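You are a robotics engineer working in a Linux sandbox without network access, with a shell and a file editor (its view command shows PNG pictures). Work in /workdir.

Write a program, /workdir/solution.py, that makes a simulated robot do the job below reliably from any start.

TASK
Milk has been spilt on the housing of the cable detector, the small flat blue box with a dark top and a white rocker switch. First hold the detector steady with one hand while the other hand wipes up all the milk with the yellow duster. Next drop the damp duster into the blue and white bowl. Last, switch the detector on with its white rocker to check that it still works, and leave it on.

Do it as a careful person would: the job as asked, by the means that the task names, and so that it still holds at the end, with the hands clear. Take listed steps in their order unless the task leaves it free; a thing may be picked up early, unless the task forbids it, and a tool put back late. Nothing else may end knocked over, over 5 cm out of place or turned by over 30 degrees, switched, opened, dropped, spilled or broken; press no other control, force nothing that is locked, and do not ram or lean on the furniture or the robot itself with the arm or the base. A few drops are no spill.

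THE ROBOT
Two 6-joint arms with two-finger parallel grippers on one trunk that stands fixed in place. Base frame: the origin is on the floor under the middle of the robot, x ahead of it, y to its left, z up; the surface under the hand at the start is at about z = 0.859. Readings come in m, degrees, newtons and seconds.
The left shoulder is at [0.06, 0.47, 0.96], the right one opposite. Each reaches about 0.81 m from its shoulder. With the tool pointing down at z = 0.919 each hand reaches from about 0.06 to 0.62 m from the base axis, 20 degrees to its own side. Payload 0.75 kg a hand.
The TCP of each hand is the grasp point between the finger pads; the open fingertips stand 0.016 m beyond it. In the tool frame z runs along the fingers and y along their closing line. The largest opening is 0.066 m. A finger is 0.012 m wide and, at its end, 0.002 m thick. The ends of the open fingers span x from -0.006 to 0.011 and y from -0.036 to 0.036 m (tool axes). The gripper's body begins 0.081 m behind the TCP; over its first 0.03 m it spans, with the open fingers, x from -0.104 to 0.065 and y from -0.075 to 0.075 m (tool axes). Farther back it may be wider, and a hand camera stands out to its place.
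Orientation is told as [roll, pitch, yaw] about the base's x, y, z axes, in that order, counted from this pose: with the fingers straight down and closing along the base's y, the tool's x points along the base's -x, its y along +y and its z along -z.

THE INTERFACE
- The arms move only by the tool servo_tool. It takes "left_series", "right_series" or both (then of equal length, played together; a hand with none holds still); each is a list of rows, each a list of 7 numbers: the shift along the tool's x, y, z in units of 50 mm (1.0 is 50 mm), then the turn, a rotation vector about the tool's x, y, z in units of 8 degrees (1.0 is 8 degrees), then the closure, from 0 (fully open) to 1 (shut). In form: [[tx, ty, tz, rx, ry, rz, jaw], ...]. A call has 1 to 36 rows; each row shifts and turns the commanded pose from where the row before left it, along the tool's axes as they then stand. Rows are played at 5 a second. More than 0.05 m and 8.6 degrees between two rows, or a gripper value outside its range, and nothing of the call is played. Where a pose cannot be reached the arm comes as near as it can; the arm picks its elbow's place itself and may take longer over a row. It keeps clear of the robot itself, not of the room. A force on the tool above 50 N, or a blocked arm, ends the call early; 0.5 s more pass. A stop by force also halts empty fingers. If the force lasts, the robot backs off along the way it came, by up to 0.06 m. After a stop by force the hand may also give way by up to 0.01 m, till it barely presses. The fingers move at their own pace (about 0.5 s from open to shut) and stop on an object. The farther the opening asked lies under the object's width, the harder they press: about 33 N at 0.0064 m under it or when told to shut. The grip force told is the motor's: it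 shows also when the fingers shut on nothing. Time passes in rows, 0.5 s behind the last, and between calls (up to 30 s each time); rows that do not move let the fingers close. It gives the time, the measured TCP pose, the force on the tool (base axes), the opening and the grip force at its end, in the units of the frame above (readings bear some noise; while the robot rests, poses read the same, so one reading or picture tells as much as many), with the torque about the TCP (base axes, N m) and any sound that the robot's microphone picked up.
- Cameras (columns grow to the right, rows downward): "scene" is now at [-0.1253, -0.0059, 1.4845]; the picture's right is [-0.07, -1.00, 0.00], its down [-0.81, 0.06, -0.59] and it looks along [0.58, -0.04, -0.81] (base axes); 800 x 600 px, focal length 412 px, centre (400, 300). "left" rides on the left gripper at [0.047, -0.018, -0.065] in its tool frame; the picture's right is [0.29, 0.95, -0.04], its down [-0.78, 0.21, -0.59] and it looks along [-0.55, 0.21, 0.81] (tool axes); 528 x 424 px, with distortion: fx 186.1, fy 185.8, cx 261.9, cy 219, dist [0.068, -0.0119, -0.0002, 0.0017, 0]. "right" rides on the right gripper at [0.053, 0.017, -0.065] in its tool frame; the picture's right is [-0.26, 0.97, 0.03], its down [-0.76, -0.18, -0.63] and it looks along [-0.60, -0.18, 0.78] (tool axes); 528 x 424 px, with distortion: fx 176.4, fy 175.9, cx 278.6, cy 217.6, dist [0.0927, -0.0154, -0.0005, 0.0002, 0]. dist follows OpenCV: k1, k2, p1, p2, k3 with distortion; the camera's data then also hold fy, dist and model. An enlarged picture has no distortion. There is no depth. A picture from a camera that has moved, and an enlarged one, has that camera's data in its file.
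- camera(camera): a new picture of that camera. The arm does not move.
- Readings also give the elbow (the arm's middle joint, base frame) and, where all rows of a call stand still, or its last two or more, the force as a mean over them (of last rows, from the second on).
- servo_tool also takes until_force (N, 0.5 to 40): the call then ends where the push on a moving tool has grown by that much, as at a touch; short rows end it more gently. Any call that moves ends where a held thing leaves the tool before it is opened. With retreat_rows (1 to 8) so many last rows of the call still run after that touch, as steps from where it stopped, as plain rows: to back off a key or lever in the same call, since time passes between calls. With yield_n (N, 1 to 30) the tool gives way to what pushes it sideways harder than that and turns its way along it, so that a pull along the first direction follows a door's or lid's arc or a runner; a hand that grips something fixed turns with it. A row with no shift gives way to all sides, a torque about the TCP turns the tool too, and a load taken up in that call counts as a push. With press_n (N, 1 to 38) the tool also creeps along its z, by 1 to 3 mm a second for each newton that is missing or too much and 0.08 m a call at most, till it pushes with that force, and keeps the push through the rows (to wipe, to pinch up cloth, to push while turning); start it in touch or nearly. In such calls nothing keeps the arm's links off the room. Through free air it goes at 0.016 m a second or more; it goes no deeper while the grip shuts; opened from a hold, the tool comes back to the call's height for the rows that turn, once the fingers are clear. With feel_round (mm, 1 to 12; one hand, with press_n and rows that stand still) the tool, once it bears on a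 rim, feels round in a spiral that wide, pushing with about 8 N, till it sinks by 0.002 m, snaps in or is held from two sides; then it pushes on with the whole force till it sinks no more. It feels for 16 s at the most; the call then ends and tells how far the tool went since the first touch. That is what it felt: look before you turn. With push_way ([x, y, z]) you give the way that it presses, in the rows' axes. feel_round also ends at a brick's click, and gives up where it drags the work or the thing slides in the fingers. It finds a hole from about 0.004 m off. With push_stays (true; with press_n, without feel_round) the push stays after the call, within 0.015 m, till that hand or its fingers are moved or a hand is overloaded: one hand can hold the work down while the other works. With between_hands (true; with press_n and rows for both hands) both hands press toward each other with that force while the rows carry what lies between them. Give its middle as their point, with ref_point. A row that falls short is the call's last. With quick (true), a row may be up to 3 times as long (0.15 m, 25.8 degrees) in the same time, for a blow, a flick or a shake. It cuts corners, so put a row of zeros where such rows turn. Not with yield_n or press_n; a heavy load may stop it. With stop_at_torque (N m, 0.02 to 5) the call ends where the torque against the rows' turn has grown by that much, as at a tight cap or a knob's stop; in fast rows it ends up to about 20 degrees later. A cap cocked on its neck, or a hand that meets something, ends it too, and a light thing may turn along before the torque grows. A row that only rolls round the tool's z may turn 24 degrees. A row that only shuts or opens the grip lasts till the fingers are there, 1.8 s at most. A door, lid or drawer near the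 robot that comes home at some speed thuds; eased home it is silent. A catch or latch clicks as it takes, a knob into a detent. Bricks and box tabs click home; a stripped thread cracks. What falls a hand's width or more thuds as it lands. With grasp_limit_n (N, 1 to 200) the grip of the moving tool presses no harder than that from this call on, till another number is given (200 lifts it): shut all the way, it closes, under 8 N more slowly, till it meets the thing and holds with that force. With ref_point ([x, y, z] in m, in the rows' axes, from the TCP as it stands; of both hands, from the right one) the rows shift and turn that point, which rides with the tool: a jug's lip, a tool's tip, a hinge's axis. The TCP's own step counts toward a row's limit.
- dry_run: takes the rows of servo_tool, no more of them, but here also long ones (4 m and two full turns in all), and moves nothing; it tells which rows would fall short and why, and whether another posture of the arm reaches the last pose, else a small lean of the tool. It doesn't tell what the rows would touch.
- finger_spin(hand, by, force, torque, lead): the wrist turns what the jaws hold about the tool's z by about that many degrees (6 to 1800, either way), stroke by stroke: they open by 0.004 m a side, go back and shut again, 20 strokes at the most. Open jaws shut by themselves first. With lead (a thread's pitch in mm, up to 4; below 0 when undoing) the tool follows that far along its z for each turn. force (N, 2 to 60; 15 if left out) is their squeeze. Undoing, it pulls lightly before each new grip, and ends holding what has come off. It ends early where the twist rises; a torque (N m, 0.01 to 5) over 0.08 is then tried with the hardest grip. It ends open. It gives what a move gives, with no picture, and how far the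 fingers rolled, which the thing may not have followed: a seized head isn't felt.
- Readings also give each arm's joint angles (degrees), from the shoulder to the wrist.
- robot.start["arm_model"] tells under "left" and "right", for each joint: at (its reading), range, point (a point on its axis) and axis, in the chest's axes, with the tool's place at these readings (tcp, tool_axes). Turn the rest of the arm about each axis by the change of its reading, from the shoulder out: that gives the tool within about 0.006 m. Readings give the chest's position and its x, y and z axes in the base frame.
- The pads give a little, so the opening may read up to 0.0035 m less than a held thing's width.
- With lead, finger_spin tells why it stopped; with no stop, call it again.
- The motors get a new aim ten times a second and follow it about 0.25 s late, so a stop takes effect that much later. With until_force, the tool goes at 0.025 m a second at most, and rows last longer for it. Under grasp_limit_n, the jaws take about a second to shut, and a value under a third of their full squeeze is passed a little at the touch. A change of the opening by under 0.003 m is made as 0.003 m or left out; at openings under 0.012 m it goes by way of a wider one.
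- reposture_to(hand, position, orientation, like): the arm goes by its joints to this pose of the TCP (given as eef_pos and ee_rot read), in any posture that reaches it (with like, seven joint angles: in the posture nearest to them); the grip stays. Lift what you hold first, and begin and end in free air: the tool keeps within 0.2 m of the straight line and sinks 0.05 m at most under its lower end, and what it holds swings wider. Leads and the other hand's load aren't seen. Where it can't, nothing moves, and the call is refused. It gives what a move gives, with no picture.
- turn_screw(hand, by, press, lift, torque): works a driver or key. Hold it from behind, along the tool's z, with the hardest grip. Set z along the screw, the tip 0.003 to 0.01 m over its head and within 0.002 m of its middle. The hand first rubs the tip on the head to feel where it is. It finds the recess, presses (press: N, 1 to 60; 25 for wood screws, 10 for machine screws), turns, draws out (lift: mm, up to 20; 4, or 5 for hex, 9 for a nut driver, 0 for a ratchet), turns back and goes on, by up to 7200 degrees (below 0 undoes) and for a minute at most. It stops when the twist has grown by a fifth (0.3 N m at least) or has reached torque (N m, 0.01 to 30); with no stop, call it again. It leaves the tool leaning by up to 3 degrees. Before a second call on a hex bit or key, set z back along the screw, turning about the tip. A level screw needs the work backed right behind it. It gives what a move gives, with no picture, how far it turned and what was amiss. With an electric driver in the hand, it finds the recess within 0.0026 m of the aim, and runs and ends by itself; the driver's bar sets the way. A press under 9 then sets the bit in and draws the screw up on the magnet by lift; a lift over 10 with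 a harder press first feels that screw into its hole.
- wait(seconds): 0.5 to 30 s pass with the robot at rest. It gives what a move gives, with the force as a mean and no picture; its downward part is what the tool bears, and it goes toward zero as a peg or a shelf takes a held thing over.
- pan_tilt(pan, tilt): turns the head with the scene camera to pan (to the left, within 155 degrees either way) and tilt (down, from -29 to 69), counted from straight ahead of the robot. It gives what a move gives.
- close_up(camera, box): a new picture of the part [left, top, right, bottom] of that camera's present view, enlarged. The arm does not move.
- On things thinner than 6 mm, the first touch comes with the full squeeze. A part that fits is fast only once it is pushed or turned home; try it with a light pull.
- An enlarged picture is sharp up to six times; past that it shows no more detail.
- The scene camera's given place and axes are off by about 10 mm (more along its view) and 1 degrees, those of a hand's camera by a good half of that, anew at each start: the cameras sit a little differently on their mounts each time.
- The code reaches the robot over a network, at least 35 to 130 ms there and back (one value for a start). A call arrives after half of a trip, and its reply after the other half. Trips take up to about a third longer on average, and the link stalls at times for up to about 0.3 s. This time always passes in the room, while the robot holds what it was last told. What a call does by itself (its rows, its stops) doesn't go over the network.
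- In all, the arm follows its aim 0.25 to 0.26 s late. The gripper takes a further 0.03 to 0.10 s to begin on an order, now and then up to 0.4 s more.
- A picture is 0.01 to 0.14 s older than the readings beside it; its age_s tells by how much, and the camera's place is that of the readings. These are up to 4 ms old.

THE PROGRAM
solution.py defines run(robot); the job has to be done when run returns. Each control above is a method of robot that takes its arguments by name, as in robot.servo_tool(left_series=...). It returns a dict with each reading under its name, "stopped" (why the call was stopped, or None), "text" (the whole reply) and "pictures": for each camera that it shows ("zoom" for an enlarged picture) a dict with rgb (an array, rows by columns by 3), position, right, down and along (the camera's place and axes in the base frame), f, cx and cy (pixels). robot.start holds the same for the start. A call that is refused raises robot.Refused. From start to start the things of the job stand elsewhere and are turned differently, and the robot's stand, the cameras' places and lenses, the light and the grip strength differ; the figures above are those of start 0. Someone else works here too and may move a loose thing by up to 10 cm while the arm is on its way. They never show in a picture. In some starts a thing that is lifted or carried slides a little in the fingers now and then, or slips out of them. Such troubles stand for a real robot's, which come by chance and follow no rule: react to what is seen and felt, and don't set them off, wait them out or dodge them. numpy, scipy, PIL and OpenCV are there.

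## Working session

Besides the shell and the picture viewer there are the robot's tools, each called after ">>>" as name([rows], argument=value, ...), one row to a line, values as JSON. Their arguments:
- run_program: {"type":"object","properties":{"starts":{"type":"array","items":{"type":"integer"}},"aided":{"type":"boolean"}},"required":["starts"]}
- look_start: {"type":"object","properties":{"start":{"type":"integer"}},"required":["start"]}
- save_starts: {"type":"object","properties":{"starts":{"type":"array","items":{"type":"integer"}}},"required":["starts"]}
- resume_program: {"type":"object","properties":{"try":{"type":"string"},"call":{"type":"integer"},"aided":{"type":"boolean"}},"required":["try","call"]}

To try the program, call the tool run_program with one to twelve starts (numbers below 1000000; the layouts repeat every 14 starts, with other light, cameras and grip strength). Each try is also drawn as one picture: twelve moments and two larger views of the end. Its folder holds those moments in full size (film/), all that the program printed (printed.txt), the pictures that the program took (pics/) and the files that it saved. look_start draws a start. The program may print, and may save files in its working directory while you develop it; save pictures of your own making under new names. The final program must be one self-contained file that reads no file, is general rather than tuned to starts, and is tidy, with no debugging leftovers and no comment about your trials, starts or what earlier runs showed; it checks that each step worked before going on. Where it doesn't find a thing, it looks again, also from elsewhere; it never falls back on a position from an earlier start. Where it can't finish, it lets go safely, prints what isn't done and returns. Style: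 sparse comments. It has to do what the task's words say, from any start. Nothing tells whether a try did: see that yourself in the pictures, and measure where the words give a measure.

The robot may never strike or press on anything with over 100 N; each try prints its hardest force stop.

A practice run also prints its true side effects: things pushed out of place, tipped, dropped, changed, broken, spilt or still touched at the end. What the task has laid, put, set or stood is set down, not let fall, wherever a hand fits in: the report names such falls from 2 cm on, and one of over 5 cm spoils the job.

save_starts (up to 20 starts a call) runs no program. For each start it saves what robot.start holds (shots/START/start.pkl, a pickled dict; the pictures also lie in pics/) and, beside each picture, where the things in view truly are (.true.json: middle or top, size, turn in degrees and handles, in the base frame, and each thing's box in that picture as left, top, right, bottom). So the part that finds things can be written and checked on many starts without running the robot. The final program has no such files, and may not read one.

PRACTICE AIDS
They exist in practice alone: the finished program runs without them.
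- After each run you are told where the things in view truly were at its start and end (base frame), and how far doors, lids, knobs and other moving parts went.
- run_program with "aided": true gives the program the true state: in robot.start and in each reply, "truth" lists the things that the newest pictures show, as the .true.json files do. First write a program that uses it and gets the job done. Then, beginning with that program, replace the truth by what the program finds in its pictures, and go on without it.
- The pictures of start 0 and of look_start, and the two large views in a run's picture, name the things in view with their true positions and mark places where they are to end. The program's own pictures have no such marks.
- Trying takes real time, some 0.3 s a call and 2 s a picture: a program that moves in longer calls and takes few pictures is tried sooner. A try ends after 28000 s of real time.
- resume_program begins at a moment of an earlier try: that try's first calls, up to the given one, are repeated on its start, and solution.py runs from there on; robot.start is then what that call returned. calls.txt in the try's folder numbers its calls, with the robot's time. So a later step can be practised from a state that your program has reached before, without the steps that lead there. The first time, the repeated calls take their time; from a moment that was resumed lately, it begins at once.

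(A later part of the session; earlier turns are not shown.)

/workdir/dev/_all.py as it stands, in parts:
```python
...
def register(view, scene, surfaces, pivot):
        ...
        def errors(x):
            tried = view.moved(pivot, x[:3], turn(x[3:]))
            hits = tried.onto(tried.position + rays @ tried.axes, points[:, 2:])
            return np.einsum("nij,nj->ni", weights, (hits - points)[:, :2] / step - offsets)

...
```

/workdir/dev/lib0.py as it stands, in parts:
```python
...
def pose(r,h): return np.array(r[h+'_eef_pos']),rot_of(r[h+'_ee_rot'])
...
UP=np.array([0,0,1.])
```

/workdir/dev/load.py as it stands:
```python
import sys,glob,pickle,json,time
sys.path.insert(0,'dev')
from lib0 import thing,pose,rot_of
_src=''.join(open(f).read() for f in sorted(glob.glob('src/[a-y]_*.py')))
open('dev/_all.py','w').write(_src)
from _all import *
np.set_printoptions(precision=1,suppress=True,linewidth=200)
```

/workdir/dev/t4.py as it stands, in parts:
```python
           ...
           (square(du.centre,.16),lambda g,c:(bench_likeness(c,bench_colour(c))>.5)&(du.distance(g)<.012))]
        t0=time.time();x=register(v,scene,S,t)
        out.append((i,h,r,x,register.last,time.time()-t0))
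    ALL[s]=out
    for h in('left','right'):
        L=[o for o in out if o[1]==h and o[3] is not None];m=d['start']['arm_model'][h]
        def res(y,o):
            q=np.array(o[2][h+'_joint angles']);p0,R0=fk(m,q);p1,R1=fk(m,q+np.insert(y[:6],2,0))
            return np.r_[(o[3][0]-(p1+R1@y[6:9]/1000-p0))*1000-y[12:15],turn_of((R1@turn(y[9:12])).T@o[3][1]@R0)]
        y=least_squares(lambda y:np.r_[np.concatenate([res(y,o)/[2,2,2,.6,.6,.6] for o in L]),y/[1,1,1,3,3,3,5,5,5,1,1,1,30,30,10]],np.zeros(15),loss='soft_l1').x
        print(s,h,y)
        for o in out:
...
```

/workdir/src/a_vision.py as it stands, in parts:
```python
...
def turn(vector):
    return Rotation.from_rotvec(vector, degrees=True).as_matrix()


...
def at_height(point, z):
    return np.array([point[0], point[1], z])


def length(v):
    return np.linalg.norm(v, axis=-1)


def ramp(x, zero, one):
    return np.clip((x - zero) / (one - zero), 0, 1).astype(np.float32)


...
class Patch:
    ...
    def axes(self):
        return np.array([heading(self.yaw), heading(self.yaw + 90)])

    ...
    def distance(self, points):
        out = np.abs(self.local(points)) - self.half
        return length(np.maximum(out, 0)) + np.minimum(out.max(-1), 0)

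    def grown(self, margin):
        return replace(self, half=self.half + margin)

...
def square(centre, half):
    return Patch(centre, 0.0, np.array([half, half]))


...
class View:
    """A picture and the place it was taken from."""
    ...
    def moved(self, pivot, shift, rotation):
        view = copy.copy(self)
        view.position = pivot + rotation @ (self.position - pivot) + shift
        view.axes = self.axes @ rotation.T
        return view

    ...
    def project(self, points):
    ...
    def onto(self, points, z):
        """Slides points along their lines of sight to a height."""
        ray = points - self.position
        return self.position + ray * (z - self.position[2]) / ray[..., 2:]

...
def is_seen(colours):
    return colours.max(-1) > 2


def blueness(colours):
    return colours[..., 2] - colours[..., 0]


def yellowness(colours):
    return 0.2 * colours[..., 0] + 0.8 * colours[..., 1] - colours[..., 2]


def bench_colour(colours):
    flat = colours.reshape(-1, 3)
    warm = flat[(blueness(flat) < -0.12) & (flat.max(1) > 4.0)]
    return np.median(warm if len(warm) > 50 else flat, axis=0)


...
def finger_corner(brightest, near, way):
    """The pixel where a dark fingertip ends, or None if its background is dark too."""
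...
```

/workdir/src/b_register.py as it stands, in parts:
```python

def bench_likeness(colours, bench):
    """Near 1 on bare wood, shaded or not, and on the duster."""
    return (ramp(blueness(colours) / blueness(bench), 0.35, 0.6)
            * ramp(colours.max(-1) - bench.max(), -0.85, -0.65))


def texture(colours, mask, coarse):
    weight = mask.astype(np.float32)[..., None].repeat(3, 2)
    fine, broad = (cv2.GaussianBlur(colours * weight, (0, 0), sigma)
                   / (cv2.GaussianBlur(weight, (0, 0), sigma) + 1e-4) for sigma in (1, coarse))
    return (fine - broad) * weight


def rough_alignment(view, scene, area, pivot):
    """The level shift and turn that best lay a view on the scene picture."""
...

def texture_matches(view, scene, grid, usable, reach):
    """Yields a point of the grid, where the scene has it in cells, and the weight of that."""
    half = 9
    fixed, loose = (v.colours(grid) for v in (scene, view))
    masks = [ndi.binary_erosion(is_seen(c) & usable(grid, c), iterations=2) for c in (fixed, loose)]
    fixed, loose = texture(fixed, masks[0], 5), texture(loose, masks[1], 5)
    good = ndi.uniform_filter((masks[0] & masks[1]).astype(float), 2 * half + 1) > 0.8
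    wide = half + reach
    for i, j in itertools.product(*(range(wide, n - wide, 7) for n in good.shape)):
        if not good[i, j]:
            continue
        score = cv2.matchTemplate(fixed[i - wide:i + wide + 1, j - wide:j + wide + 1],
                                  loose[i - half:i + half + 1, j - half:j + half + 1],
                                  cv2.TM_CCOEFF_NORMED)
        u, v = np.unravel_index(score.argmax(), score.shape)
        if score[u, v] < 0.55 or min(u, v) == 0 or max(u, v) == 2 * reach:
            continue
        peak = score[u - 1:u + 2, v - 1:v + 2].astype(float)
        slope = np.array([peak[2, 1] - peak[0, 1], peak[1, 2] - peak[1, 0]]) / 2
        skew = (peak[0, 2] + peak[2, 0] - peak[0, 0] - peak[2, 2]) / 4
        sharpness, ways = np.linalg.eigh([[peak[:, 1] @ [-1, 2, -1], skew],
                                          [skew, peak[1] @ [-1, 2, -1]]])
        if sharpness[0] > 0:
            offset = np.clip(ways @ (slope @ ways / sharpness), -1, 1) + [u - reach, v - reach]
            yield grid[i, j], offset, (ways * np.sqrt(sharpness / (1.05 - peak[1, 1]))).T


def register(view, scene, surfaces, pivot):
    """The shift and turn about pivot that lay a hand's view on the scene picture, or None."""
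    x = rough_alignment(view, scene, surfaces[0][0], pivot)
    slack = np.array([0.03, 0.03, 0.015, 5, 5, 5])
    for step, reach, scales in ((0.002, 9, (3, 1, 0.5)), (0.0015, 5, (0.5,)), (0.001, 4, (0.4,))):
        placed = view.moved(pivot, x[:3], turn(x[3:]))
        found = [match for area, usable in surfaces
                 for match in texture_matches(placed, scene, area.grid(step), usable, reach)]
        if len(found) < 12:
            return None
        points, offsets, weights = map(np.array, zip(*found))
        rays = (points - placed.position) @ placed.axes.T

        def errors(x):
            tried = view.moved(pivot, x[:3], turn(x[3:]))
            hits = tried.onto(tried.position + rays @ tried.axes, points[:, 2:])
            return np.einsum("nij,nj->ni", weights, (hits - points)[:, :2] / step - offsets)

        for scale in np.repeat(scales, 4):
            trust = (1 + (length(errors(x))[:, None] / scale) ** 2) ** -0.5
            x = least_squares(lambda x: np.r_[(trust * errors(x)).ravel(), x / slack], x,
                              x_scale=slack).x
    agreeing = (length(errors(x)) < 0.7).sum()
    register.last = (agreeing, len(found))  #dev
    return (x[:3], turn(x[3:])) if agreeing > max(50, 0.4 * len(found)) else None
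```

View /workdir/dev/v.png

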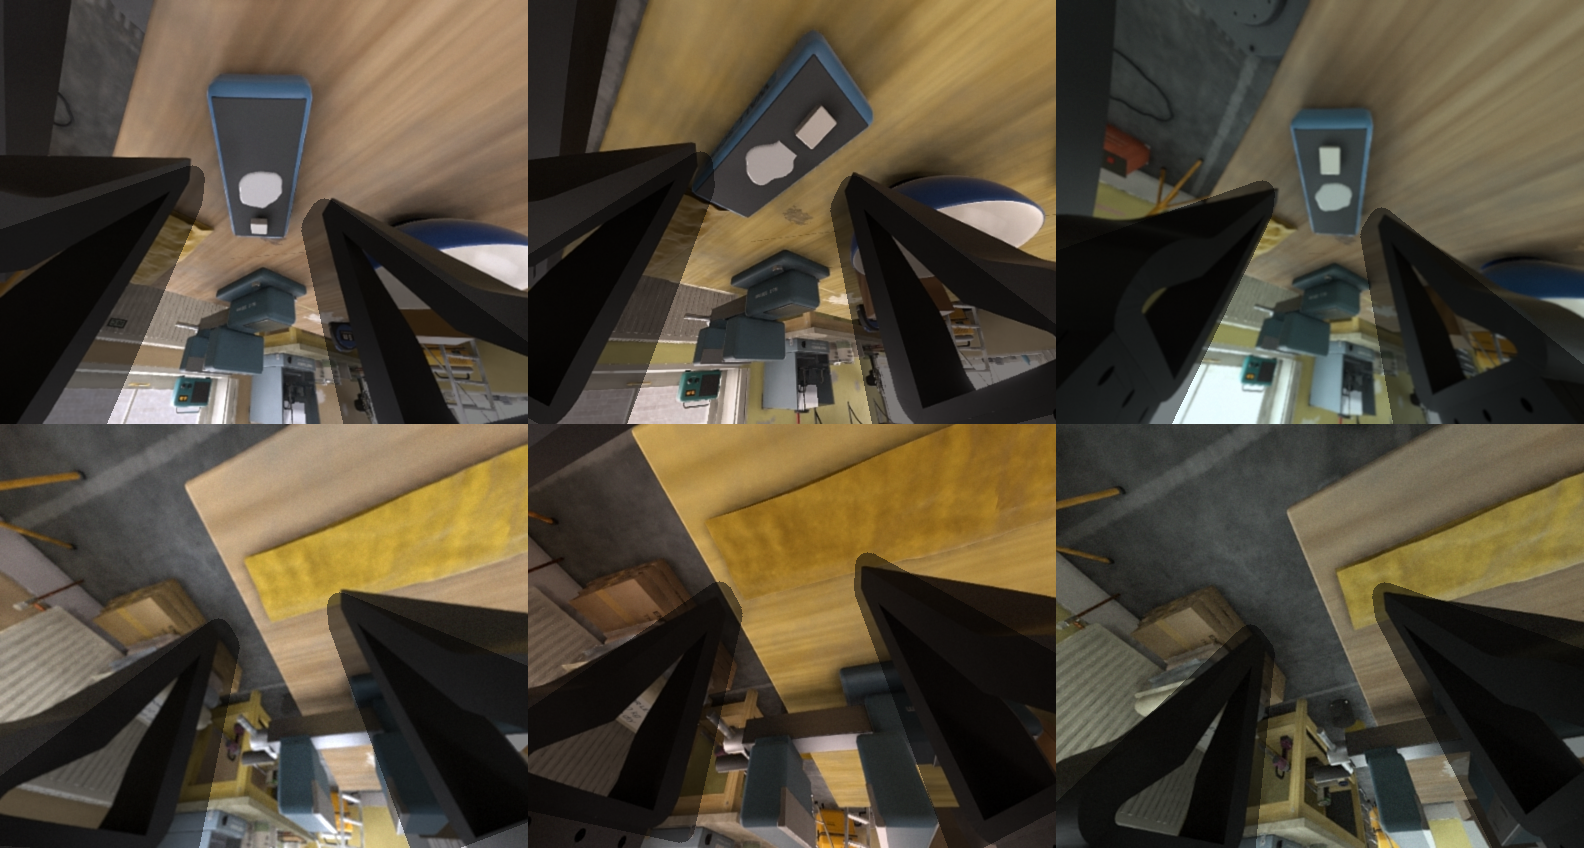

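```bash
cd /workdir && python3 - <<'E'
import re
s=open('src/b_register.py').read()
s=re.sub(r'def rough_alignment\(.*?\n\n\n(?=def )','',s,count=1,flags=re.S)
s=s.replace('''def register(view, scene, surfaces, pivot):
    """The shift and turn about pivot that lay a hand's view on the scene picture, or None."""
    x = rough_alignment(view, scene, surfaces[0][0], pivot)
    slack = np.array([0.03, 0.03, 0.015, 5, 5, 5])
''','''def register(view, scene, surfaces, pivot, guess):
    """The shift and turn about pivot that lay a hand's view on the scene picture, or None."""
    x, slack = guess, np.array([0.015, 0.015, 0.015, 4, 4, 4])
''')
s=s.replace('''            x = least_squares(lambda x: np.r_[(trust * errors(x)).ravel(), x / slack], x,
                              x_scale=slack).x''','''            x = least_squares(lambda x: np.r_[(trust * errors(x)).ravel(), (x - guess) / slack],
                              x, x_scale=slack).x''')
s=s.replace("return (x[:3], turn(x[3:])) if agreeing > max(50, 0.4 * len(found)) else None","return x if agreeing > max(100, 0.4 * len(found)) else None")
s=s.replace('''    for step, reach, scales in ((0.002, 9, (3, 1, 0.5)), (0.0015, 5, (0.5,)), (0.001, 4, (0.4,))):
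''','''    for step, reach, scales in ((0.0025, 8, (3, 1, 0.5)), (0.002, 5, (1, 0.5)),
                                (0.0015, 4, (0.5,)), (0.001, 3, (0.4,))):
''')
open('src/b_register.py','w').write(s)
s=open('dev/t4.py').read()
s=s.replace("t0=time.time();x=register(v,scene,S,t)","""t0=time.time()
        tg,sp=(du,spot_flat_duster) if i in(9,10,20,21,22) else (plate,spot_plate)
        seen,score=sp(v,square(tg.centre,.2),tg.yaw+np.arange(-12,13,3))
        spin=UP*(tg.yaw-seen.yaw);g0=np.r_[tg.centre-t-turn(spin)@(seen.centre-t),spin]
        x=register(v,scene,S,t,g0)
        if x is not None:
            s2,sc2=sp(v.moved(t,x[:3],turn(x[3:])),square(tg.centre,.2),tg.yaw+np.arange(-4,5,2))
            register.last+=(round(float(score),2),round(float(sc2),2),(s2.centre-tg.centre)[:2]*1000);x=(x[:3],turn(x[3:]))
        else: register.last+=(round(float(score),2),g0*1000)""")
s=s.replace("print(s,h,y)","""LL=[q for q in d['hand'] if q[0]==h];br=np.max([q[2]['rgb'].max(2) for q in LL[:3]],0);v=View(LL[0][2]);t,R=pose(LL[0][1],h)
        T=t+np.array([[.006,-.0335,.016],[.006,.0335,.016]])@R.T;uv=v.project(T);D=v.project(T+np.array([[1,1,0],[1,-1,0]])@R.T*.001)-uv
        A=[finger_corner(br,u,w/length(w)) for u,w in zip(uv,D)]
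        print(s,h,y,'apex',None if any(a is None for a in A) else -1000*least_squares(lambda x:(v.project(T+R@x)-A).ravel(),np.zeros(3)).x)""")
open('dev/t4.py','w').write(s)
E
python3 dev/t4.py
```

```text
0 left [-0.7  0.3 -0.1  0.3 -0.  -2.8 -6.4  2.1  3.9  0.2  0.1  0.2  2.  -3.8  4.6] apex [-8.8  2.4  2.1]
   0 508 900 1.02 1.01 [4. 2.] [-1.6 -1.2  0.5 -0.1 -0.3 -0. ] [0.1 0.2 2.3] 2.9
   1 651 750 1.0 0.99 [4. 0.] [0.3 0.1 1.3 0.4 0.1 0.1] [1.  0.4 2.3] 1.7
   2 483 604 0.92 0.93 [4. 0.] [0.3 1.  0.6 0.4 0.  0. ] [0.8 0.2 2.2] 1.6
   3 37 47 0.65 [  -13.     19.1    -0.     -0.     -0.  -3000. ] FAIL 1.2
   4 37 47 0.65 [  -13.     19.1    -0.     -0.     -0.  -3000. ] 0.61 [ -110.2   121.1    -0.     -0.     -0.  -6000. ] FAIL 0.2
   5 397 629 0.95 0.97 [4. 0.] [ 0.8  0.2  0.5 -0.1 -0.3 -0.1] [-0.1 -0.2  2. ] 1.3
   6 355 547 0.82 0.82 [ 2. -4.] [-0.7 -0.6 -1.4 -0.   0.8  0. ] [0.3 1.  2.2] 1.4
   7 275 471 0.52 0.59 [ 0. -4.] [-0.3  0.   2.8 -0.1  0.7 -0.3] [-0.2  0.7  1.9] 1.4
   8 510 655 0.63 0.67 [2. 2.] [ 1.8  2.1 -1.3  0.1 -0.2 -0.2] [-0.1  0.2  2. ] 1.4
   9 53 81 0.6 [ 4. 64.  0.  0.  0.  0.] FAIL 1.0
   10 295 513 0.84 0.82 [4. 4.] [-0.5 -1.4 -5.1 -0.7 -0.4  0.8] [-0.4 -0.3  3. ] 1.3
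0 right [ 0.6 -0.4 -0.1 -0.4 -0.6  0.6 -5.4 -0.5  6.1  0.  -0.1  0.1  8.  -5.5  0.1] apex [-8.6 -1.   2.4]
   11 458 789 0.92 0.91 [2. 2.] [ 0.6 -0.2  1.2 -0.3 -0.1 -0.2] [-1. -1.  0.] 1.5
   12 469 678 0.6 0.61 [0. 2.] [ 0.5 -0.4 -1.7  0.  -0.6 -0.2] [ 0.3 -1.8 -0.2] 2.2
   13 480 681 0.65 0.68 [0. 2.] [-0.  -0.7  1.  -0.4 -0.1 -0.2] [-0.1 -1.2 -0.3] 1.3
   14 531 676 0.96 1.01 [0. 0.] [-0.1 -0.2  0.6 -0.   0.3  0.1] [ 0.1 -0.8 -0.1] 1.5
   15 408 535 0.66 0.86 [0. 0.] [-0.4  0.  -0.3 -0.   0.3  0.2] [-0.1 -0.8 -0.1] 1.4
   16 429 517 1.12 1.17 [0. 0.] [-1.1  1.7  0.6 -0.4  0.7  0.3] [0.5 0.1 0.1] 3.9
   17 448 689 1.05 1.08 [2. 0.] [ 0.   0.5 -0.3  0.4 -0.3 -0. ] [-0.5 -0.9 -0.2] 2.4
   18 383 495 1.03 1.13 [0. 0.] [ 0.1  0.2  0.9 -0.2  0.2  0.2] [ 0.4 -0.1 -0.1] 2.5
   19 434 603 0.94 1.11 [2. 0.] [-0.5  1.5 -0.2  0.7  0.1  0.1] [-0.1 -0.9  0.1] 2.0
   20 434 603 0.94 1.11 [2. 0.] 0.7 [12. 24.  0.  0.  0.  0.] FAIL 0.1
   21 177 283 0.87 0.86 [4. 0.] [ 1.  -3.3 -5.1  0.6 -0.9 -0.3] [ 1.7 -1.3 -0.4] 1.8
   22 177 283 0.87 0.86 [4. 0.] 0.89 [ 0. -4.  0.  0.  0.  0.] FAIL 0.2
7 left [ 1.   0.3  0.1 -3.3  0.2  1.8 -3.1  2.  -0.6 -0.   0.4 -0.2 13.3  1.7  0.2] apex [-6.9  2.7 -1.5]
   0 463 730 0.99 0.97 [2. 2.] [-0.2 -1.7  3.6 -0.6  0.1 -0.4] [-2.6 -2.2 -1.9] 2.8
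   1 490 564 0.87 0.9 [2. 0.] [ 0.1  2.4  1.5  0.1 -0.   0.1] [-3.2  0.4 -0.4] 1.8
   2 433 514 0.91 0.97 [2. 0.] [ 0.3  2.4  0.7  0.3 -0.   0.1] [-2.3  1.1  0.8] 2.2
   3 370 454 0.71 0.67 [ 2. -4.] [ 0.3  0.4  0.6  0.3  0.1 -0.1] [-1.2  1.3  1.4] 2.4
   4 275 348 0.77 0.71 [2. 0.] [-0.1  1.  -1.4  0.5 -0.2  0.1] [0.7 1.1 2. ] 2.1
   5 415 504 0.96 0.98 [2. 0.] [ 1.2  0.6  1.   0.1  0.3 -0.1] [-1.4 -0.1  1.4] 2.0
   6 356 507 0.73 0.69 [ 0. -4.] [-1.7 -3.2 -4.  -0.7  0.8  0. ] [-0.8  2.9  1.5] 1.5
   7 356 507 0.73 0.69 [ 0. -4.] 0.63 [172. -90.   0.   0.   0.   0.] FAIL 0.1
   8 424 492 0.64 0.63 [ 2. -2.] [ 0.4 -0.2 -0.2  0.2 -0.1 -0.2] [-0.4 -1.   1.4] 1.9
   9 38 61 0.45 [  10.2   77.    -0.     0.     0.  6000. ] FAIL 2.4
   10 292 431 0.58 0.53 [ 4. 12.] [-0.4 -4.4 -5.  -0.5 -0.8  0.7] [-2.5  1.5  1.2] 3.4
7 right [-1.4 -0.5  0.4  2.9  0.3  4.6  4.8  2.3  4.9  0.1  0.3  0.3  8.7 -2.4  1.1] apex [1.  1.1 0.5]
   11 427 735 0.86 0.86 [2. 4.] [ 0.  -0.3  4.3 -0.2  0.3 -0.2] [-0.8  2.9  4.7] 2.5
   12 437 680 0.74 0.74 [ 2. -4.] [ 1.  -0.7  1.2 -0.4 -0.1 -0.3] [-3.1  1.2  6.2] 2.2
   13 401 536 0.83 0.8 [ 2. -4.] [ 0.5 -0.3  1.8 -0.5  0.2 -0.1] [-2.7  0.9  7.5] 2.6
   14 473 549 0.96 1.0 [ 2. -2.] [ 0.1  0.2 -0.2 -0.1  0.   0. ] [-1.3  0.7  8.3] 2.2
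   15 131 163 0.76 0.9 [-2. -4.] [-1.6 -0.7 -2.2  0.  -0.5 -0. ] [0.4 0.1 8.7] 2.5
   16 233 309 0.96 1.01 [ 0. -2.] [-0.4  1.7  1.2 -0.1  0.2  0.1] [-1.  -0.4  8.4] 1.7
   17 412 545 0.87 0.84 [2. 0.] [ 0.7  0.3 -1.8 -0.   0.  -0.1] [-0.2  1.5  8.2] 2.3
   18 211 276 0.97 0.99 [ 0. -2.] [ 0.2  3.6 -0.6  0.6  0.8  0.2] [ 0.3 -0.6  8.3] 3.1
   19 377 478 0.96 0.82 [ 2. -2.] [-0.3  3.2 -1.6  0.9 -0.1  0.3] [1.3 2.  8.5] 3.0
   20 377 478 0.96 0.82 [ 2. -2.] 0.75 [   -4.4    28.7    -0.     -0.     -0.  -6000. ] FAIL 0.1
   21 285 366 0.77 0.75 [0. 0.] [ 0.3 -3.5 -3.1  0.7 -0.5 -0. ] [-1.4 -1.8  7.2] 1.5
   22 202 229 0.64 0.63 [4. 0.] [-0.7 -2.7  2.  -0.2 -0.1  0.1] [ 1.2 -2.3  7.4] 1.9
5 left [-1.8  0.2 -0.9  2.3 -0.5  0.1  3.3 -7.4 -1.  -0.3  0.5 -0.   2.  10.9 10.1] apex [ 2.3 -4.4 -8.7]
   0 469 759 0.98 0.97 [0. 6.] [-3.   0.3 -1.8  0.3 -0.7  0.3] [ 2.4  0.7 -1.3] 2.6
   1 487 591 0.64 0.78 [4. 2.] [ 1.2 -0.2  2.1  0.5 -0.1  0. ] [ 2.3 -1.  -2.3] 2.0
   2 487 591 0.64 0.78 [4. 2.] 0.62 [ -121.8   140.     -0.     -0.     -0.  -6000. ] FAIL 0.2
   3 487 591 0.64 0.78 [4. 2.] 0.62 [ -121.8   140.     -0.     -0.     -0.  -6000. ] 0.72 [-142.1  128.1   -0.     0.     0.  3000. ] FAIL 0.1
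   4 487 591 0.64 0.78 [4. 2.] 0.62 [ -121.8   140.     -0.     -0.     -0.  -6000. ] 0.72 [-142.1  128.1   -0.     0.     0.  3000. ] 0.67 [-98. 108.   0.   0.   0.   0.] FAIL 0.1
   5 148 238 0.55 0.82 [-4.  8.] [ 1.5 -2.3  0.8 -5.   1.4 -1.1] [-3.8  1.  -4.4] 1.7
   6 327 490 0.53 0.88 [ 2. -2.] [-1.9  0.7  1.   0.1  0.8 -0. ] [-1.8  0.6 -3.3] 2.0
   7 327 490 0.53 0.88 [ 2. -2.] 0.62 [-123.9  125.    -0.     0.     0.  3000. ] FAIL 0.3
   8 327 490 0.53 0.88 [ 2. -2.] 0.62 [-123.9  125.    -0.     0.     0.  3000. ] 0.73 [-132.  126.    0.    0.    0.    0.] FAIL 0.3
   9 327 490 0.53 0.88 [ 2. -2.] 0.62 [-123.9  125.    -0.     0.     0.  3000. ] 0.73 [-132.  126.    0.    0.    0.    0.] 0.52 [   4.7   75.7   -0.     0.     0.  6000. ] FAIL 0.1
   10 294 463 0.59 0.75 [ 4. 16.] [ 0.9  0.9 -2.  -0.3 -0.3  0.3] [-0.3 -2.1 -2. ] 1.4
5 right [ 0.9 -0.3  0.  -0.7 -0.4 -1.2  2.3 -2.1 -1.   0.4  0.1 -0.1 16.6  8.8  1.1] apex [ 2.4 -0.8 -4.3]
   11 294 463 0.59 0.75 [ 4. 16.] 0.93 [  40.9   -7.2   -0.     0.     0.  3000. ] FAIL 0.2
   12 412 644 0.61 0.67 [-2.  4.] [-0.4 -0.8 -0.6  0.2 -0.8 -0. ] [ 1.2 -1.4 -2.2] 1.9
   13 384 605 0.72 0.77 [-2.  2.] [-0.2 -1.5  1.1 -0.1 -0.  -0.1] [ 0.8 -0.5 -2.5] 1.6
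   14 503 663 0.83 0.85 [-2.  0.] [-0.4 -2.  -0.1 -0.3  0.3 -0.1] [ 0.3 -0.2 -2.6] 1.4
   15 332 457 0.75 0.82 [-2. -4.] [-0.3 -0.1  0.8 -0.   0.6 -0.2] [ 0.2  0.1 -2.7] 2.4
   16 394 506 1.0 1.08 [0. 0.] [ 0.5 -0.2  0.7 -0.4  0.5  0.5] [ 0.6  0.5 -2. ] 1.9
   17 523 759 1.0 1.03 [0. 0.] [ 0.5  0.9 -0.8 -0.  -0.3 -0.2] [-0.  -0.6 -2.7] 1.4
   18 291 400 0.94 1.02 [ 0. -2.] [ 0.3 -0.3  2.3 -0.3  0.3  0.5] [ 0.3  0.7 -2.1] 1.2
   19 546 742 1.05 1.06 [ 0. -2.] [-0.5  2.4 -0.5  0.8  0.1  0.1] [ 0.5 -0.6 -2.3] 1.5
   20 546 742 1.05 1.06 [ 0. -2.] 0.47 [  17.8   69.3   -0.     0.     0.  6000. ] FAIL 0.1
   21 179 262 0.76 0.75 [4. 0.] [ 0.7  2.6 -8.9  1.8 -1.6 -0.2] [ 3.1 -1.2 -2.6] 1.0
   22 66 81 0.71 [12. 20.  0.  0.  0.  0.] FAIL 0.9
```

```bash
cd /workdir && python3 - <<'E'
import re
s=open('src/b_register.py').read()
s=s.replace('''def texture_matches(view, scene, grid, usable, reach):
    """Yields a point of the grid, where the scene has it in cells, and the weight of that."""
    half = 9
    fixed, loose = (v.colours(grid) for v in (scene, view))
    masks = [ndi.binary_erosion(is_seen(c) & usable(grid, c), iterations=2) for c in (fixed, loose)]
    fixed, loose = texture(fixed, masks[0], 5), texture(loose, masks[1], 5)
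''','''def recognise(view, scene, patch, reach):
    """How far from its place in the scene picture a patch shows in a view, and how alike it is."""
    step = 0.002

    def features(colours):
        return cv2.split(np.dstack([colours.max(2), 2 * yellowness(colours)]))

    def total(image, template):
        return cv2.matchTemplate(image, template, cv2.TM_CCORR).astype(float)

    patch = replace(patch, half=np.round(patch.half / step + 12) * step)
    colours = view.colours(patch.grown(reach).grid(step))
    seen = ndi.binary_erosion(is_seen(colours), iterations=2).astype(np.float32)
    moments = 0
    for a, b in zip(features(colours), features(scene.colours(patch.grid(step)))):
        a, b, one = seen * a, b - b.mean(), np.ones_like(b)
        count = np.maximum(total(seen, one), 1)
        sum_a, sum_b = total(a, one), total(seen, b)
        moments += np.array([total(a, b) - sum_a * sum_b / count,
                             total(a * a, one) - sum_a ** 2 / count,
                             total(seen, b * b) - sum_b ** 2 / count])
    score = 2 * moments[0] / (moments[1] + moments[2] + 1) * ramp(count / one.size, 0.3, 0.5)
    cell = np.unravel_index(score.argmax(), score.shape)
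    return (np.array(cell) * step - reach) @ patch.axes, score[cell]


def texture_matches(grid, fixed, loose, masks, reach):
    """Yields a point of the grid, its offset from one picture to the other, and a weight."""
    half = 9
    masks = [ndi.binary_erosion(mask, iterations=2) for mask in masks]
    fixed, loose = texture(fixed, masks[0]), texture(loose, masks[1])
''')
s=s.replace("def texture(colours, mask, coarse):","def texture(colours, mask):").replace("(1, coarse)","(1, 5)")
s=s.replace('''def bench_likeness(colours, bench):
    """Near 1 on bare wood, shaded or not, and on the duster."""
    return (ramp(blueness(colours) / blueness(bench), 0.35, 0.6)
            * ramp(colours.max(-1) - bench.max(), -0.85, -0.65))
''','''def is_warm(colours, bench):
    """True on bare wood, shaded or not, and on the duster."""
    return (blueness(colours) < 0.45 * blueness(bench)) & (colours.max(-1) > bench.max() - 0.75)
''')
s=s.replace('''def register(view, scene, surfaces, pivot, guess):''','''def surface_matches(view, scene, area, plate, duster, step, reach):
    """Matches on the bench, on the duster and on the detector, each at its own height."""
    floor = area.grid(step)
    bare = duster.distance(floor) > 0.004
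    pair = scene.colours(floor), view.colours(floor)
    woods = [bench_colour(colours[bare]) for colours in pair]
    yield from texture_matches(floor, *pair, [bare & m for m in map(is_warm, pair, woods)], reach)
    grid = duster.grown(0.012 + step * reach).grid(step)
    pair = scene.colours(grid), view.colours(grid)
    yield from texture_matches(grid, *pair, list(map(is_warm, pair, woods)), reach)
    grid = plate.grown(0.008 + step * reach).grid(step)
    pair = scene.colours(grid), view.colours(grid)
    yield from texture_matches(grid, *pair, list(map(is_seen, pair)), reach)


def register(view, scene, area, plate, duster, pivot, guess):''')
s=s.replace('''        found = [match for area, usable in surfaces
                 for match in texture_matches(placed, scene, area.grid(step), usable, reach)]
''','''        found = list(surface_matches(placed, scene, area, plate, duster, step, reach))
        register.last = (0, len(found))  #dev
''')
open('src/b_register.py','w').write(s)
s=open('dev/t4.py').read()
a=s.index("        tg,sp=");b=s.index("        out.append")
s=s[:a]+'''        tg=du if i in(9,10,20,21,22) else plate
        off,score=recognise(v,scene,tg,.06)
        x=register(v,scene,square(at_height(tg.centre,BENCH_Z),.2),plate,du,t,np.r_[-off,0,0,0])
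        register.last+=(round(float(score),2),)
        if x is not None:
            off,score=recognise(v.moved(t,x[:3],turn(x[3:])),scene,tg,.06)
            register.last+=(round(float(score),2),off[:2]*1000);x=(x[:3],turn(x[3:]))
'''+s[b:]
open('dev/t4.py','w').write(s)
E
python3 dev/t4.py | sed 's/\] \[[^]]*\] \([0-9.]*\)$/] \1/' | awk '{$1=$1};1'
```

```text
0 left [-0.4 0.7 0.3 0.2 -0.3 -2.1 -6.1 3.5 5. 0.3 -0. 0.2 3.7 -5.3 11.3] apex [-8.8 2.4 2.1]
0 538 737 0.78 0.77 [ 1.4 -1.4] [-3.8 -1.9 -1.4 -0. -0.7 0.6] 1.6
1 642 811 0.71 0.71 [ 2.8 -0. ] [-0.2 0.6 0.8 0.6 -0.2 0.3] 1.8
2 484 611 0.65 0.65 [ 2.8 -0. ] [ 0.1 1.1 1.3 0.6 -0. 0.1] 1.3
3 375 530 0.64 0.66 [ 1.4 -1.4] [-0.3 0.9 2.7 0.2 0.3 -0.2] 1.1
4 291 401 0.49 0.55 [ 2.8 -0. ] [ 1.3 3.8 0.4 0.9 -0.7 0.1] 1.0
5 207 341 0.74 0.73 [ 1.4 -4.2] [ 2.3 -4.7 -1.7 -1.2 -1.2 0. ] 1.2
6 242 382 0.54 0.53 [-0. -2.8] [-1.6 -0.7 -1. -0.1 1.4 -0.1] 1.1
7 234 324 0.43 0.4 [14.2 14.1] [ 0.6 1.9 4.2 0. 0.1 -0. ] 1.2
8 468 631 0.71 0.73 [1.4 1.4] [ 2.2 3.1 -1.3 0. -0.3 -0.2] 1.1
9 191 255 0.78 0.79 [ 3. 14.2] [-0.4 -2.5 -2.2 -1.1 0.9 0.1] 0.8
10 220 292 0.74 0.74 [ 2.7 18.2] [-0.7 -4.2 0.5 -0.4 1.7 -0.6] 1.3
0 right [ 0. -0.6 0.4 -0.4 -0.3 0.3 -4.4 0.7 4.1 0. -0.2 0. 6.1 0.6 1.5] apex [-8.6 -1. 2.4]
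11 647 874 0.74 0.76 [ 2.8 -0. ] [0.8 0.9 2.2 0.3 0.3 0. ] 1.7
12 295 467 0.64 0.66 [ 2.8 -2.8] [ 0.2 -1.8 2.9 -0.5 0.3 -0.2] 1.6
13 398 583 0.74 0.74 [ 1.4 -1.4] [-0.1 0.8 -0.9 0.1 -0.1 0.1] 1.5
14 575 754 0.61 0.63 [ 1.4 -4.2] [ 0.5 -0. -1.1 -0.2 -0.3 -0.2] 1.5
15 0 9 0.34 FAIL 0.1
16 476 627 0.7 0.71 [ 1.4 -1.4] [-0.4 1.8 0.5 -0.3 -0.3 0.2] 1.5
17 582 770 0.92 0.92 [0. 0.] [-0.1 -0.9 -1.1 -0.1 -0.2 -0. ] 1.3
18 488 617 0.6 0.62 [ 1.4 -1.4] [ 0.5 0.5 -0.4 -0.2 -0.1 -0.1] 1.2
19 326 481 0.79 0.82 [0. 2.8] [-1.2 2.7 1.1 0.4 0.4 0.3] 1.3
20 84 102 0.82 FAIL 0.7
21 192 295 0.82 0.82 [ 0.4 -6. ] [ 0.8 -4. -1.9 0.7 -0.2 -0.1] 1.5
22 278 301 0.74 0.75 [ 0.3 -4. ] [-1. -1.2 -0. -0.1 0.2 0. ] 1.0
7 left [ 1.1 -0.1 0.3 -3.2 0.3 2. -6.3 3.3 1.6 0.4 0.8 -0.2 12.1 1.9 -0.9] apex [-6.9 2.7 -1.5]
0 422 660 0.76 0.81 [4.1 1.8] [2.6 1.2 9.9 0.4 1. 0.3] 1.3
1 572 708 0.84 0.85 [2.1 1.9] [-0.1 1.8 3.3 -0.2 -0.1 0.1] 1.3
2 441 573 0.81 0.81 [2.1 1.9] [ 0.1 2.5 2. -0. 0.1 -0. ] 1.0
3 333 396 0.73 0.72 [2.2 3.9] [-1.3 -0.4 1.7 -0.7 0.6 -0.5] 1.0
4 192 241 0.69 0.63 [ 2. -0.1] [-0.5 2. -1.7 0.1 -0. -0.3] 0.9
5 307 442 0.76 0.65 [2.1 1.9] [ 2.5 -0.7 -4. 0.3 -0.6 0.7] 1.0
6 296 405 0.67 0.64 [4.2 3.8] [ 0.1 -1.4 -1. -0.3 1.1 -0.3] 1.4
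7 97 226 0.68 FAIL 1.6
8 347 443 0.77 0.8 [0.2 4. ] [-0.2 -0.1 -2.7 0.1 -0.5 0.2] 1.3
9 221 257 0.67 0.68 [0.1 2. ] [-1.2 -3.4 -1.5 0.1 -0.1 -0.2] 1.1
10 308 358 0.62 0.65 [0. 0.] [-0.4 -1.6 0.4 0.2 -0.3 0. ] 1.2
7 right [-1.4 -0.1 0.4 2.7 0. 4.5 3.9 1.5 4.2 -0.2 0.5 0.3 6.9 -4.5 3.7] apex [1. 1.1 0.5]
11 699 990 0.77 0.82 [ 6. -0.3] [-0.6 0.4 4.6 -0. 0.2 -0. ] 1.9
12 50 80 0.77 FAIL 1.1
13 26 53 0.68 FAIL 1.0
14 265 333 0.7 0.68 [ 7.5 -10.3] [-0.2 1. -4.3 0.2 -1.1 -0.4] 1.2
15 45 63 0.65 FAIL 0.9
16 37 57 0.62 FAIL 0.9
17 401 616 0.78 0.9 [ 1.9 -2.1] [ 2.8 0.7 -1.4 -0.2 0.7 0.1] 1.1
18 0 11 0.59 FAIL 0.1
19 19 26 0.69 FAIL 1.0
20 253 309 0.62 0.77 [0. 0.] [-0.8 -2. 0.3 -0. 0. 0.1] 0.9
21 41 72 0.53 FAIL 1.0
22 217 240 0.57 0.68 [ 1.9 -2.1] [-0.1 -0.7 1.1 -0. 0. 0.3] 0.9
5 left [-1.4 -0.5 -0.1 2.8 0.2 0.2 4.4 -1.4 -7. 0.1 -0.3 -0. 8.6 5.2 5.2] apex [ 2.3 -4.4 -8.7]
0 528 753 0.68 0.77 [4.1 1.9] [ 0.4 -0.5 0.1 0.5 -0.1 0.3] 1.5
1 509 697 0.46 0.59 [5.3 3.4] [-0.4 -0.4 1.4 -0.2 0.2 -0.4] 1.2
2 0 7 0.47 FAIL 0.1
3 45 69 0.47 FAIL 0.8
4 33 56 0.37 FAIL 0.9
5 33 69 0.44 FAIL 1.1
6 0 9 0.51 FAIL 0.1
7 23 42 0.39 FAIL 0.8
8 425 614 0.43 0.62 [4.1 1.9] [ 0. 1. -1.3 -0.2 -0.2 0.1] 1.4
9 0 11 0.69 FAIL 0.1
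10 0 6 0.67 FAIL 0.1
5 right [ 0.3 -0.4 0.3 -0.5 0.4 -1.3 5.1 -0.8 -3.8 0.4 -0.1 -0.1 17. 15.6 4.8] apex [ 2.4 -0.8 -4.3]
11 507 650 0.82 0.87 [2.8 0.3] [ 1.6 -0.7 3.4 0.2 0.5 0.1] 1.5
12 392 633 0.8 0.84 [2.8 0.3] [-0.6 -0.9 3. -0.3 0.1 0.2] 1.4
13 222 416 0.85 0.83 [ 1.6 -1.2] [-3.1 -3.3 3.8 -0.1 0.2 0. ] 1.3
14 500 740 0.69 0.72 [ 3.4 -5.3] [ 0. -0.4 -2.5 0.1 -0.3 -0.4] 1.3
15 40 71 0.6 FAIL 1.0
16 581 752 0.65 0.66 [ 6.2 -5. ] [-0.6 1.5 -1.4 0.4 -0.1 0.3] 1.4
17 512 793 0.82 0.84 [0. 0.] [ 1.3 -0.8 -0.7 -0.2 -0.1 -0.1] 1.6
18 480 655 0.62 0.62 [ 2.2 -6.9] [-0.2 1. -2.1 0.6 0.1 -0.2] 1.8
19 408 639 0.75 0.78 [-1.2 -1.6] [-0.1 2.8 -1.3 -0.2 -0.2 -0.2] 1.3
20 49 67 0.87 FAIL 0.6
21 350 453 0.74 0.73 [ 1.3 -18. ] [ 0.9 0.7 1. -0.2 -0.1 0.3] 1.3
22 83 110 0.78 FAIL 1.0
```

```bash
cd /workdir && cat > src/b_register.py <<'E'


def is_warm(colours, bench):
    """True on bare wood, shaded or not, and on the duster."""
    return (blueness(colours) < 0.45 * blueness(bench)) & (colours.max(-1) > bench.max() - 0.75)


def texture(colours, mask):
    weight = mask.astype(np.float32)[..., None].repeat(3, 2)
    fine, broad = (cv2.GaussianBlur(colours * weight, (0, 0), sigma)
                   / (cv2.GaussianBlur(weight, (0, 0), sigma) + 1e-4) for sigma in (1, 5))
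    return (fine - broad) * weight


def correlations(grid, pair, masks, reach):
    """Yields points of a grid, each with the likeness of two pictures there at every offset."""
    half = 9
    wide = half + reach
    masks = [ndi.binary_erosion(mask, iterations=2) for mask in masks]
    fixed, loose = map(texture, pair, masks)
    good = ndi.uniform_filter((masks[0] & masks[1]).astype(float), 2 * half + 1) > 0.7
    for i, j in itertools.product(*(range(wide, n - wide, 7) for n in good.shape)):
        if good[i, j]:
            yield grid[i, j], cv2.matchTemplate(
                fixed[i - wide:i + wide + 1, j - wide:j + wide + 1],
                loose[i - half:i + half + 1, j - half:j + half + 1], cv2.TM_CCOEFF_NORMED)


def surface_correlations(view, scene, area, plate, duster, step, reach):
    """Correlations on the bench, the duster and the detector, each at its own height."""
    grids = [patch.grown(0.01 + step * reach).grid(step) for patch in (area, duster, plate)]
    pairs = [(scene.colours(grid), view.colours(grid)) for grid in grids]
    bare = duster.distance(grids[0]) > 0.003
    woods = [bench_colour(colours[bare]) for colours in pairs[0]]
    masks = [[bare & warm for warm in map(is_warm, pairs[0], woods)],
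             map(is_warm, pairs[1], woods), map(is_seen, pairs[2])]
    return [found for surface in zip(grids, pairs, masks)
            for found in correlations(*surface, reach)]


def peak_of(score):
    """The offset at which a correlation peaks, and a matrix that weighs errors in it."""
    u, v = np.unravel_index(score.argmax(), score.shape)
    if score[u, v] > 0.55 and min(u, v) > 0 and max(u, v) < len(score) - 1:
        peak = score[u - 1:u + 2, v - 1:v + 2].astype(float)
        slope = np.array([peak[2, 1] - peak[0, 1], peak[1, 2] - peak[1, 0]]) / 2
        skew = (peak[0, 2] + peak[2, 0] - peak[0, 0] - peak[2, 2]) / 4
        sharpness, ways = np.linalg.eigh([[peak[:, 1] @ [-1, 2, -1], skew],
                                          [skew, peak[1] @ [-1, 2, -1]]])
        if sharpness[0] > 0:
            offset = np.clip(ways @ (slope @ ways / sharpness), -1, 1) + [u, v] - len(score) // 2
            return offset, (ways * np.sqrt(sharpness / (1.05 - peak[1, 1]))).T
    return np.zeros(2), np.zeros((2, 2))


def vote(scores, flow):
    """The mix of flow fields that collects the most correlation, by a narrowing random search."""
    random = np.random.default_rng(0)
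    reach, each = scores.shape[1] // 2, np.arange(len(scores))[:, None]
    cell = 1 / np.sqrt((flow ** 2).sum(1).mean(0) + 9)
    pool = random.normal(size=(15000, 6))
    for size in (7, 5, 5, 3, 3, 1, 1):
        table = ndi.maximum_filter(np.maximum(scores, 0) ** 3, (1, size, size))
        cells = np.clip(np.rint(flow @ pool.T).astype(int) + reach, 0, 2 * reach)
        votes = table[each, cells[:, 0], cells[:, 1]].mean(0) - 0.002 * (pool ** 2).sum(1)
        best = pool[np.argsort(-votes)[:100]]
        pool = np.repeat(best, 25, 0) + 0.3 * size * cell * random.normal(size=(2500, 6))
    return best[0]


def register(view, scene, area, plate, duster):
    """A hand's view, placed so that it agrees with the scene picture; None if it doesn't."""
    slack = np.array([0.02, 0.02, 0.01, 3, 3, 4.5])
    for step, reach in ((0.002, 28), (0.002, 4), (0.0015, 4), (0.001, 3)):
        found = surface_correlations(view, scene, area, plate, duster, step, reach)
        register.last = (0, len(found))  #dev
        if len(found) < 12:
            return None
        points, scores = map(np.array, zip(*found))
        rays = (points - view.position) @ view.axes.T

        def varied(x):
            return view.moved(points.mean(0), x[:3] * slack[:3], turn(x[3:] * slack[3:]))

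        def flow(x):
            tried = varied(x)
            hits = tried.onto(tried.position + rays @ tried.axes, points[:, 2:])
            return (hits - points)[:, :2] / step

        if reach > 4:
            view = varied(vote(scores, np.dstack([10 * flow(0.1 * x) for x in np.eye(6)])))
            continue
        offsets, weights = map(np.array, zip(*map(peak_of, scores)))

        def errors(x):
            return np.einsum("nij,nj->ni", weights, flow(x) - offsets)

        x = np.zeros(6)
        for scale in np.linspace(1.2, 0.4, 6):
            trust = (1 + (length(errors(x))[:, None] / scale) ** 2) ** -0.5
            x = least_squares(lambda x: np.r_[(trust * errors(x)).ravel(), x], x).x
        agreeing = length(errors(x))[weights.any((1, 2))] < 0.7
        view = varied(x)
    register.last = (int(agreeing.sum()), len(agreeing))  #dev
    return view if agreeing.sum() > max(100, 0.5 * len(agreeing)) else None
E
python3 - <<'E'
s=open('dev/t4.py').read()
a=s.index("        off,score=");b=s.index("        out.append")
s=s[:a]+'''        x=register(v,scene,square(at_height(tg.centre,BENCH_Z),.19),plate,du)
        if x is not None:
            Q=x.axes.T@v.axes;x=(x.position+Q@(t-v.position)-t,Q)
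'''+s[b:]
open('dev/t4.py','w').write(s)
E
python3 dev/t4.py | sed 's/\] \[[^]]*\] \([0-9.]*\)$/] \1/' | awk '{$1=$1};1'
```

```text
0 left [ 0.2 -0.2 0.4 0.7 0.1 -2.2 -5.4 1.7 1.2 0.4 -0.1 0.2 12. -0.3 2.6] apex [-8.8 2.4 2.1]
0 634 844 [-3.4 -3.3 -1. -0.4 -0.5 -0.1] 3.1
1 729 880 [-1.3 -1.1 -0.4 -0.1 0.1 -0.2] 2.8
2 526 658 [-0.9 -0.1 -1.6 -0.4 -0.1 0.1] 2.2
3 456 594 [-0.2 0.8 0.1 -0.1 -0.2 0.2] 2.3
4 280 366 [ 0.8 1. -0.2 0.2 -0.3 0.3] 2.1
5 358 505 [ 1.7 1.6 3.2 0.1 0.6 -0.3] 1.6
6 358 503 [ 0.3 -0. 0.5 0.3 0.4 0.1] 2.2
7 322 406 [ 0.9 2.1 0.9 0.2 -0.5 0.4] 1.8
8 454 572 [ 1.6 2.4 -0.6 0.2 -0.4 0.1] 2.2
9 230 264 [-0.1 -3.9 0.8 -0. 1.2 -1.1] 1.2
10 387 455 [-0.3 -1.9 -0.4 0.1 0.1 0. ] 1.6
0 right [ 0. -1.1 0.8 -0.3 -0.3 0.3 -4. 0.8 4.3 -0.3 0.2 0. 7.6 1.1 1.1] apex [-8.6 -1. 2.4]
11 520 778 [1.6 3. 3. 1. 0.3 0.3] 2.4
12 184 327 [-0.7 -4. 15.8 -1.3 1.8 0.2] 2.0
13 107 187 [ -3.4 -10.4 28.2 -3.4 3.1 1.7] 2.0
14 600 759 [ 0.4 0.9 -1.5 0.3 -0.5 -0.3] 2.3
15 440 554 [ 0.4 1.6 -1.3 0. -0.4 -0.1] 1.8
16 561 676 [-1.3 2.7 -0.6 0.2 -0.4 -0.1] 2.5
17 422 793 [ 5.1 -1.6 -4.3 -0.5 0.1 -0.5] 2.2
18 507 630 [ 0.4 1.1 -1.5 0.2 -0.4 -0.2] 1.9
19 396 563 [-1.4 0.8 1.6 -0.1 -0. 0.1] 1.8
20 23 33 FAIL 1.0
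21 290 373 [ 2.1 -3.1 -1.1 0.6 -0.4 -0.1] 2.1
22 287 318 [-1.4 -0.3 0. -0.2 0.2 0. ] 2.5
7 left [ 1.5 -1.6 2.2 -3.2 0.2 2.4 -4.9 2.4 0.2 0.1 0.9 -0.2 20.7 -5.3 -0.8] apex [-6.9 2.7 -1.5]
0 511 729 [0.4 0.4 4.8 0. 0.3 0.2] 3.1
1 567 734 [ 0.1 2.6 1.1 0.2 -0.4 0.2] 2.2
2 425 596 [ 0.8 5.1 -1. 0.2 -0.9 0.6] 1.8
3 316 407 [-0.6 -0.3 1. -0.7 0.3 -0.2] 1.7
4 180 223 [-1.6 0.9 -0.2 -0.5 0.2 -0.6] 1.4
5 304 472 [ 2.3 -1.1 -2.4 -0.2 -0.9 0.2] 1.9
6 318 459 [-0.6 -2.8 -2.3 -0.4 1.4 0.1] 2.7
7 356 458 [ 3.2 3.4 -1.2 -0.1 -0.2 0.3] 2.3
8 383 468 [-0.1 -0.3 -3. 0.1 -0.8 0.3] 2.8
9 185 227 [-3.9 -3.2 1.4 0.7 1.1 -1.8] 2.0
10 197 266 [-0.2 -2.4 7.3 2.3 0.7 -1.3] 2.5
7 right [-1.5 -0.6 0.1 2.7 0.8 4.7 4.7 2.7 3.7 -0. 0.2 0.3 8.2 -2. -3. ] apex [1. 1.1 0.5]
11 751 1042 [ 0.2 0.3 6. -0.2 0.6 -0.3] 3.1
12 403 650 [-1. -2.3 2. -0.3 -0.1 -0.4] 2.9
13 293 481 [-1.2 1.1 3.5 -0.2 0.4 0.3] 2.8
14 532 637 [ 0.4 0.2 0.1 -0.2 -0.1 -0.1] 2.7
15 345 398 [-0.4 0.3 -0.7 -0.2 0.2 0.2] 2.1
16 213 286 [ 0.6 1.7 -2.5 0.8 -0.7 -0.3] 2.3
17 480 639 [ 0.3 -1. -2. -0.5 0.1 -0.3] 1.9
18 257 373 [ 3. 0.3 -1.2 -0.1 -0.5 -0.2] 2.1
19 384 501 [ 0.2 2.5 -1.7 0.5 0.1 0.1] 1.7
20 255 316 [ 1. -0.7 -2.7 1.2 -0.6 1.1] 1.4
21 420 575 [-0.8 -1.6 0.6 0.5 0.1 0.3] 2.3
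22 218 234 [-1.4 -0.7 3.6 -0.4 0.4 0.1] 1.7
5 left [ -1.4 -0.2 -0.9 2.9 -0.3 0. 3.2 -4.2 -13. 0.1 0.5 -0. 6.5 13.9 -1.4] apex [ 2.3 -4.4 -8.7]
0 559 783 [-2.4 0.3 -0.7 0.2 -0.4 0.3] 3.8
1 546 731 [-1.2 -2.4 0.9 -0.1 0.4 -0.5] 2.5
2 587 774 [-1.2 -1.7 0.8 -0.3 0.5 -0.4] 1.9
3 516 637 [-0. 0.8 2. 0.1 0.3 -0.3] 1.9
4 334 452 [0.4 4. 0.9 0.1 0.2 0.3] 1.7
5 387 541 [-0.1 2.4 0.1 0.4 -0.3 0.2] 2.2
6 233 341 [ 1. 0. -8.8 -1.3 -0. 1. ] 1.7
7 166 307 [ 1.7 6.4 -0.2 0.7 -1.4 0.1] 1.7
8 368 517 [ 3.5 -2.5 -3.6 -0.7 -0.2 0.1] 2.1
9 70 117 FAIL 1.2
10 306 381 [-0.6 -3.7 0.7 0.2 0.6 -0.8] 1.8
5 right [-0. -0.6 0.3 -0.7 0.2 -1.6 3.8 -0.7 -4.1 0.3 0. -0.2 13.6 17.9 0.5] apex [ 2.4 -0.8 -4.3]
11 495 747 [-0.4 0. 5.7 0.4 0.6 -0.1] 3.6
12 630 907 [-0.3 0.6 -1.7 0.4 -0.3 0.2] 2.8
13 392 583 [ 0.2 -4.8 2.9 -0.6 0.1 -0.4] 2.8
14 512 783 [-0.6 -2. -1.3 -0.2 -0. -0.2] 2.5
15 355 496 [ 0.6 0.5 0.2 -0. 0.2 -0.2] 3.8
16 636 800 [-0.2 -0.4 -0.7 0.1 -0.3 0.3] 3.7
17 681 1006 [ 0.7 0. -2.3 -0.2 -0.2 -0.2] 4.0
18 486 659 [-0.2 -0.3 -0.5 0. -0.1 0.1] 3.4
19 446 717 [ 2. 1.8 -3.6 -0.3 -0.5 -0.2] 3.5
20 37 52 FAIL 1.1
21 373 509 [-0.2 1.5 3.3 0.1 0.1 0.6] 3.6
22 156 169 [-1.1 0.2 1.8 0.3 0.7 0.4] 2.4
```

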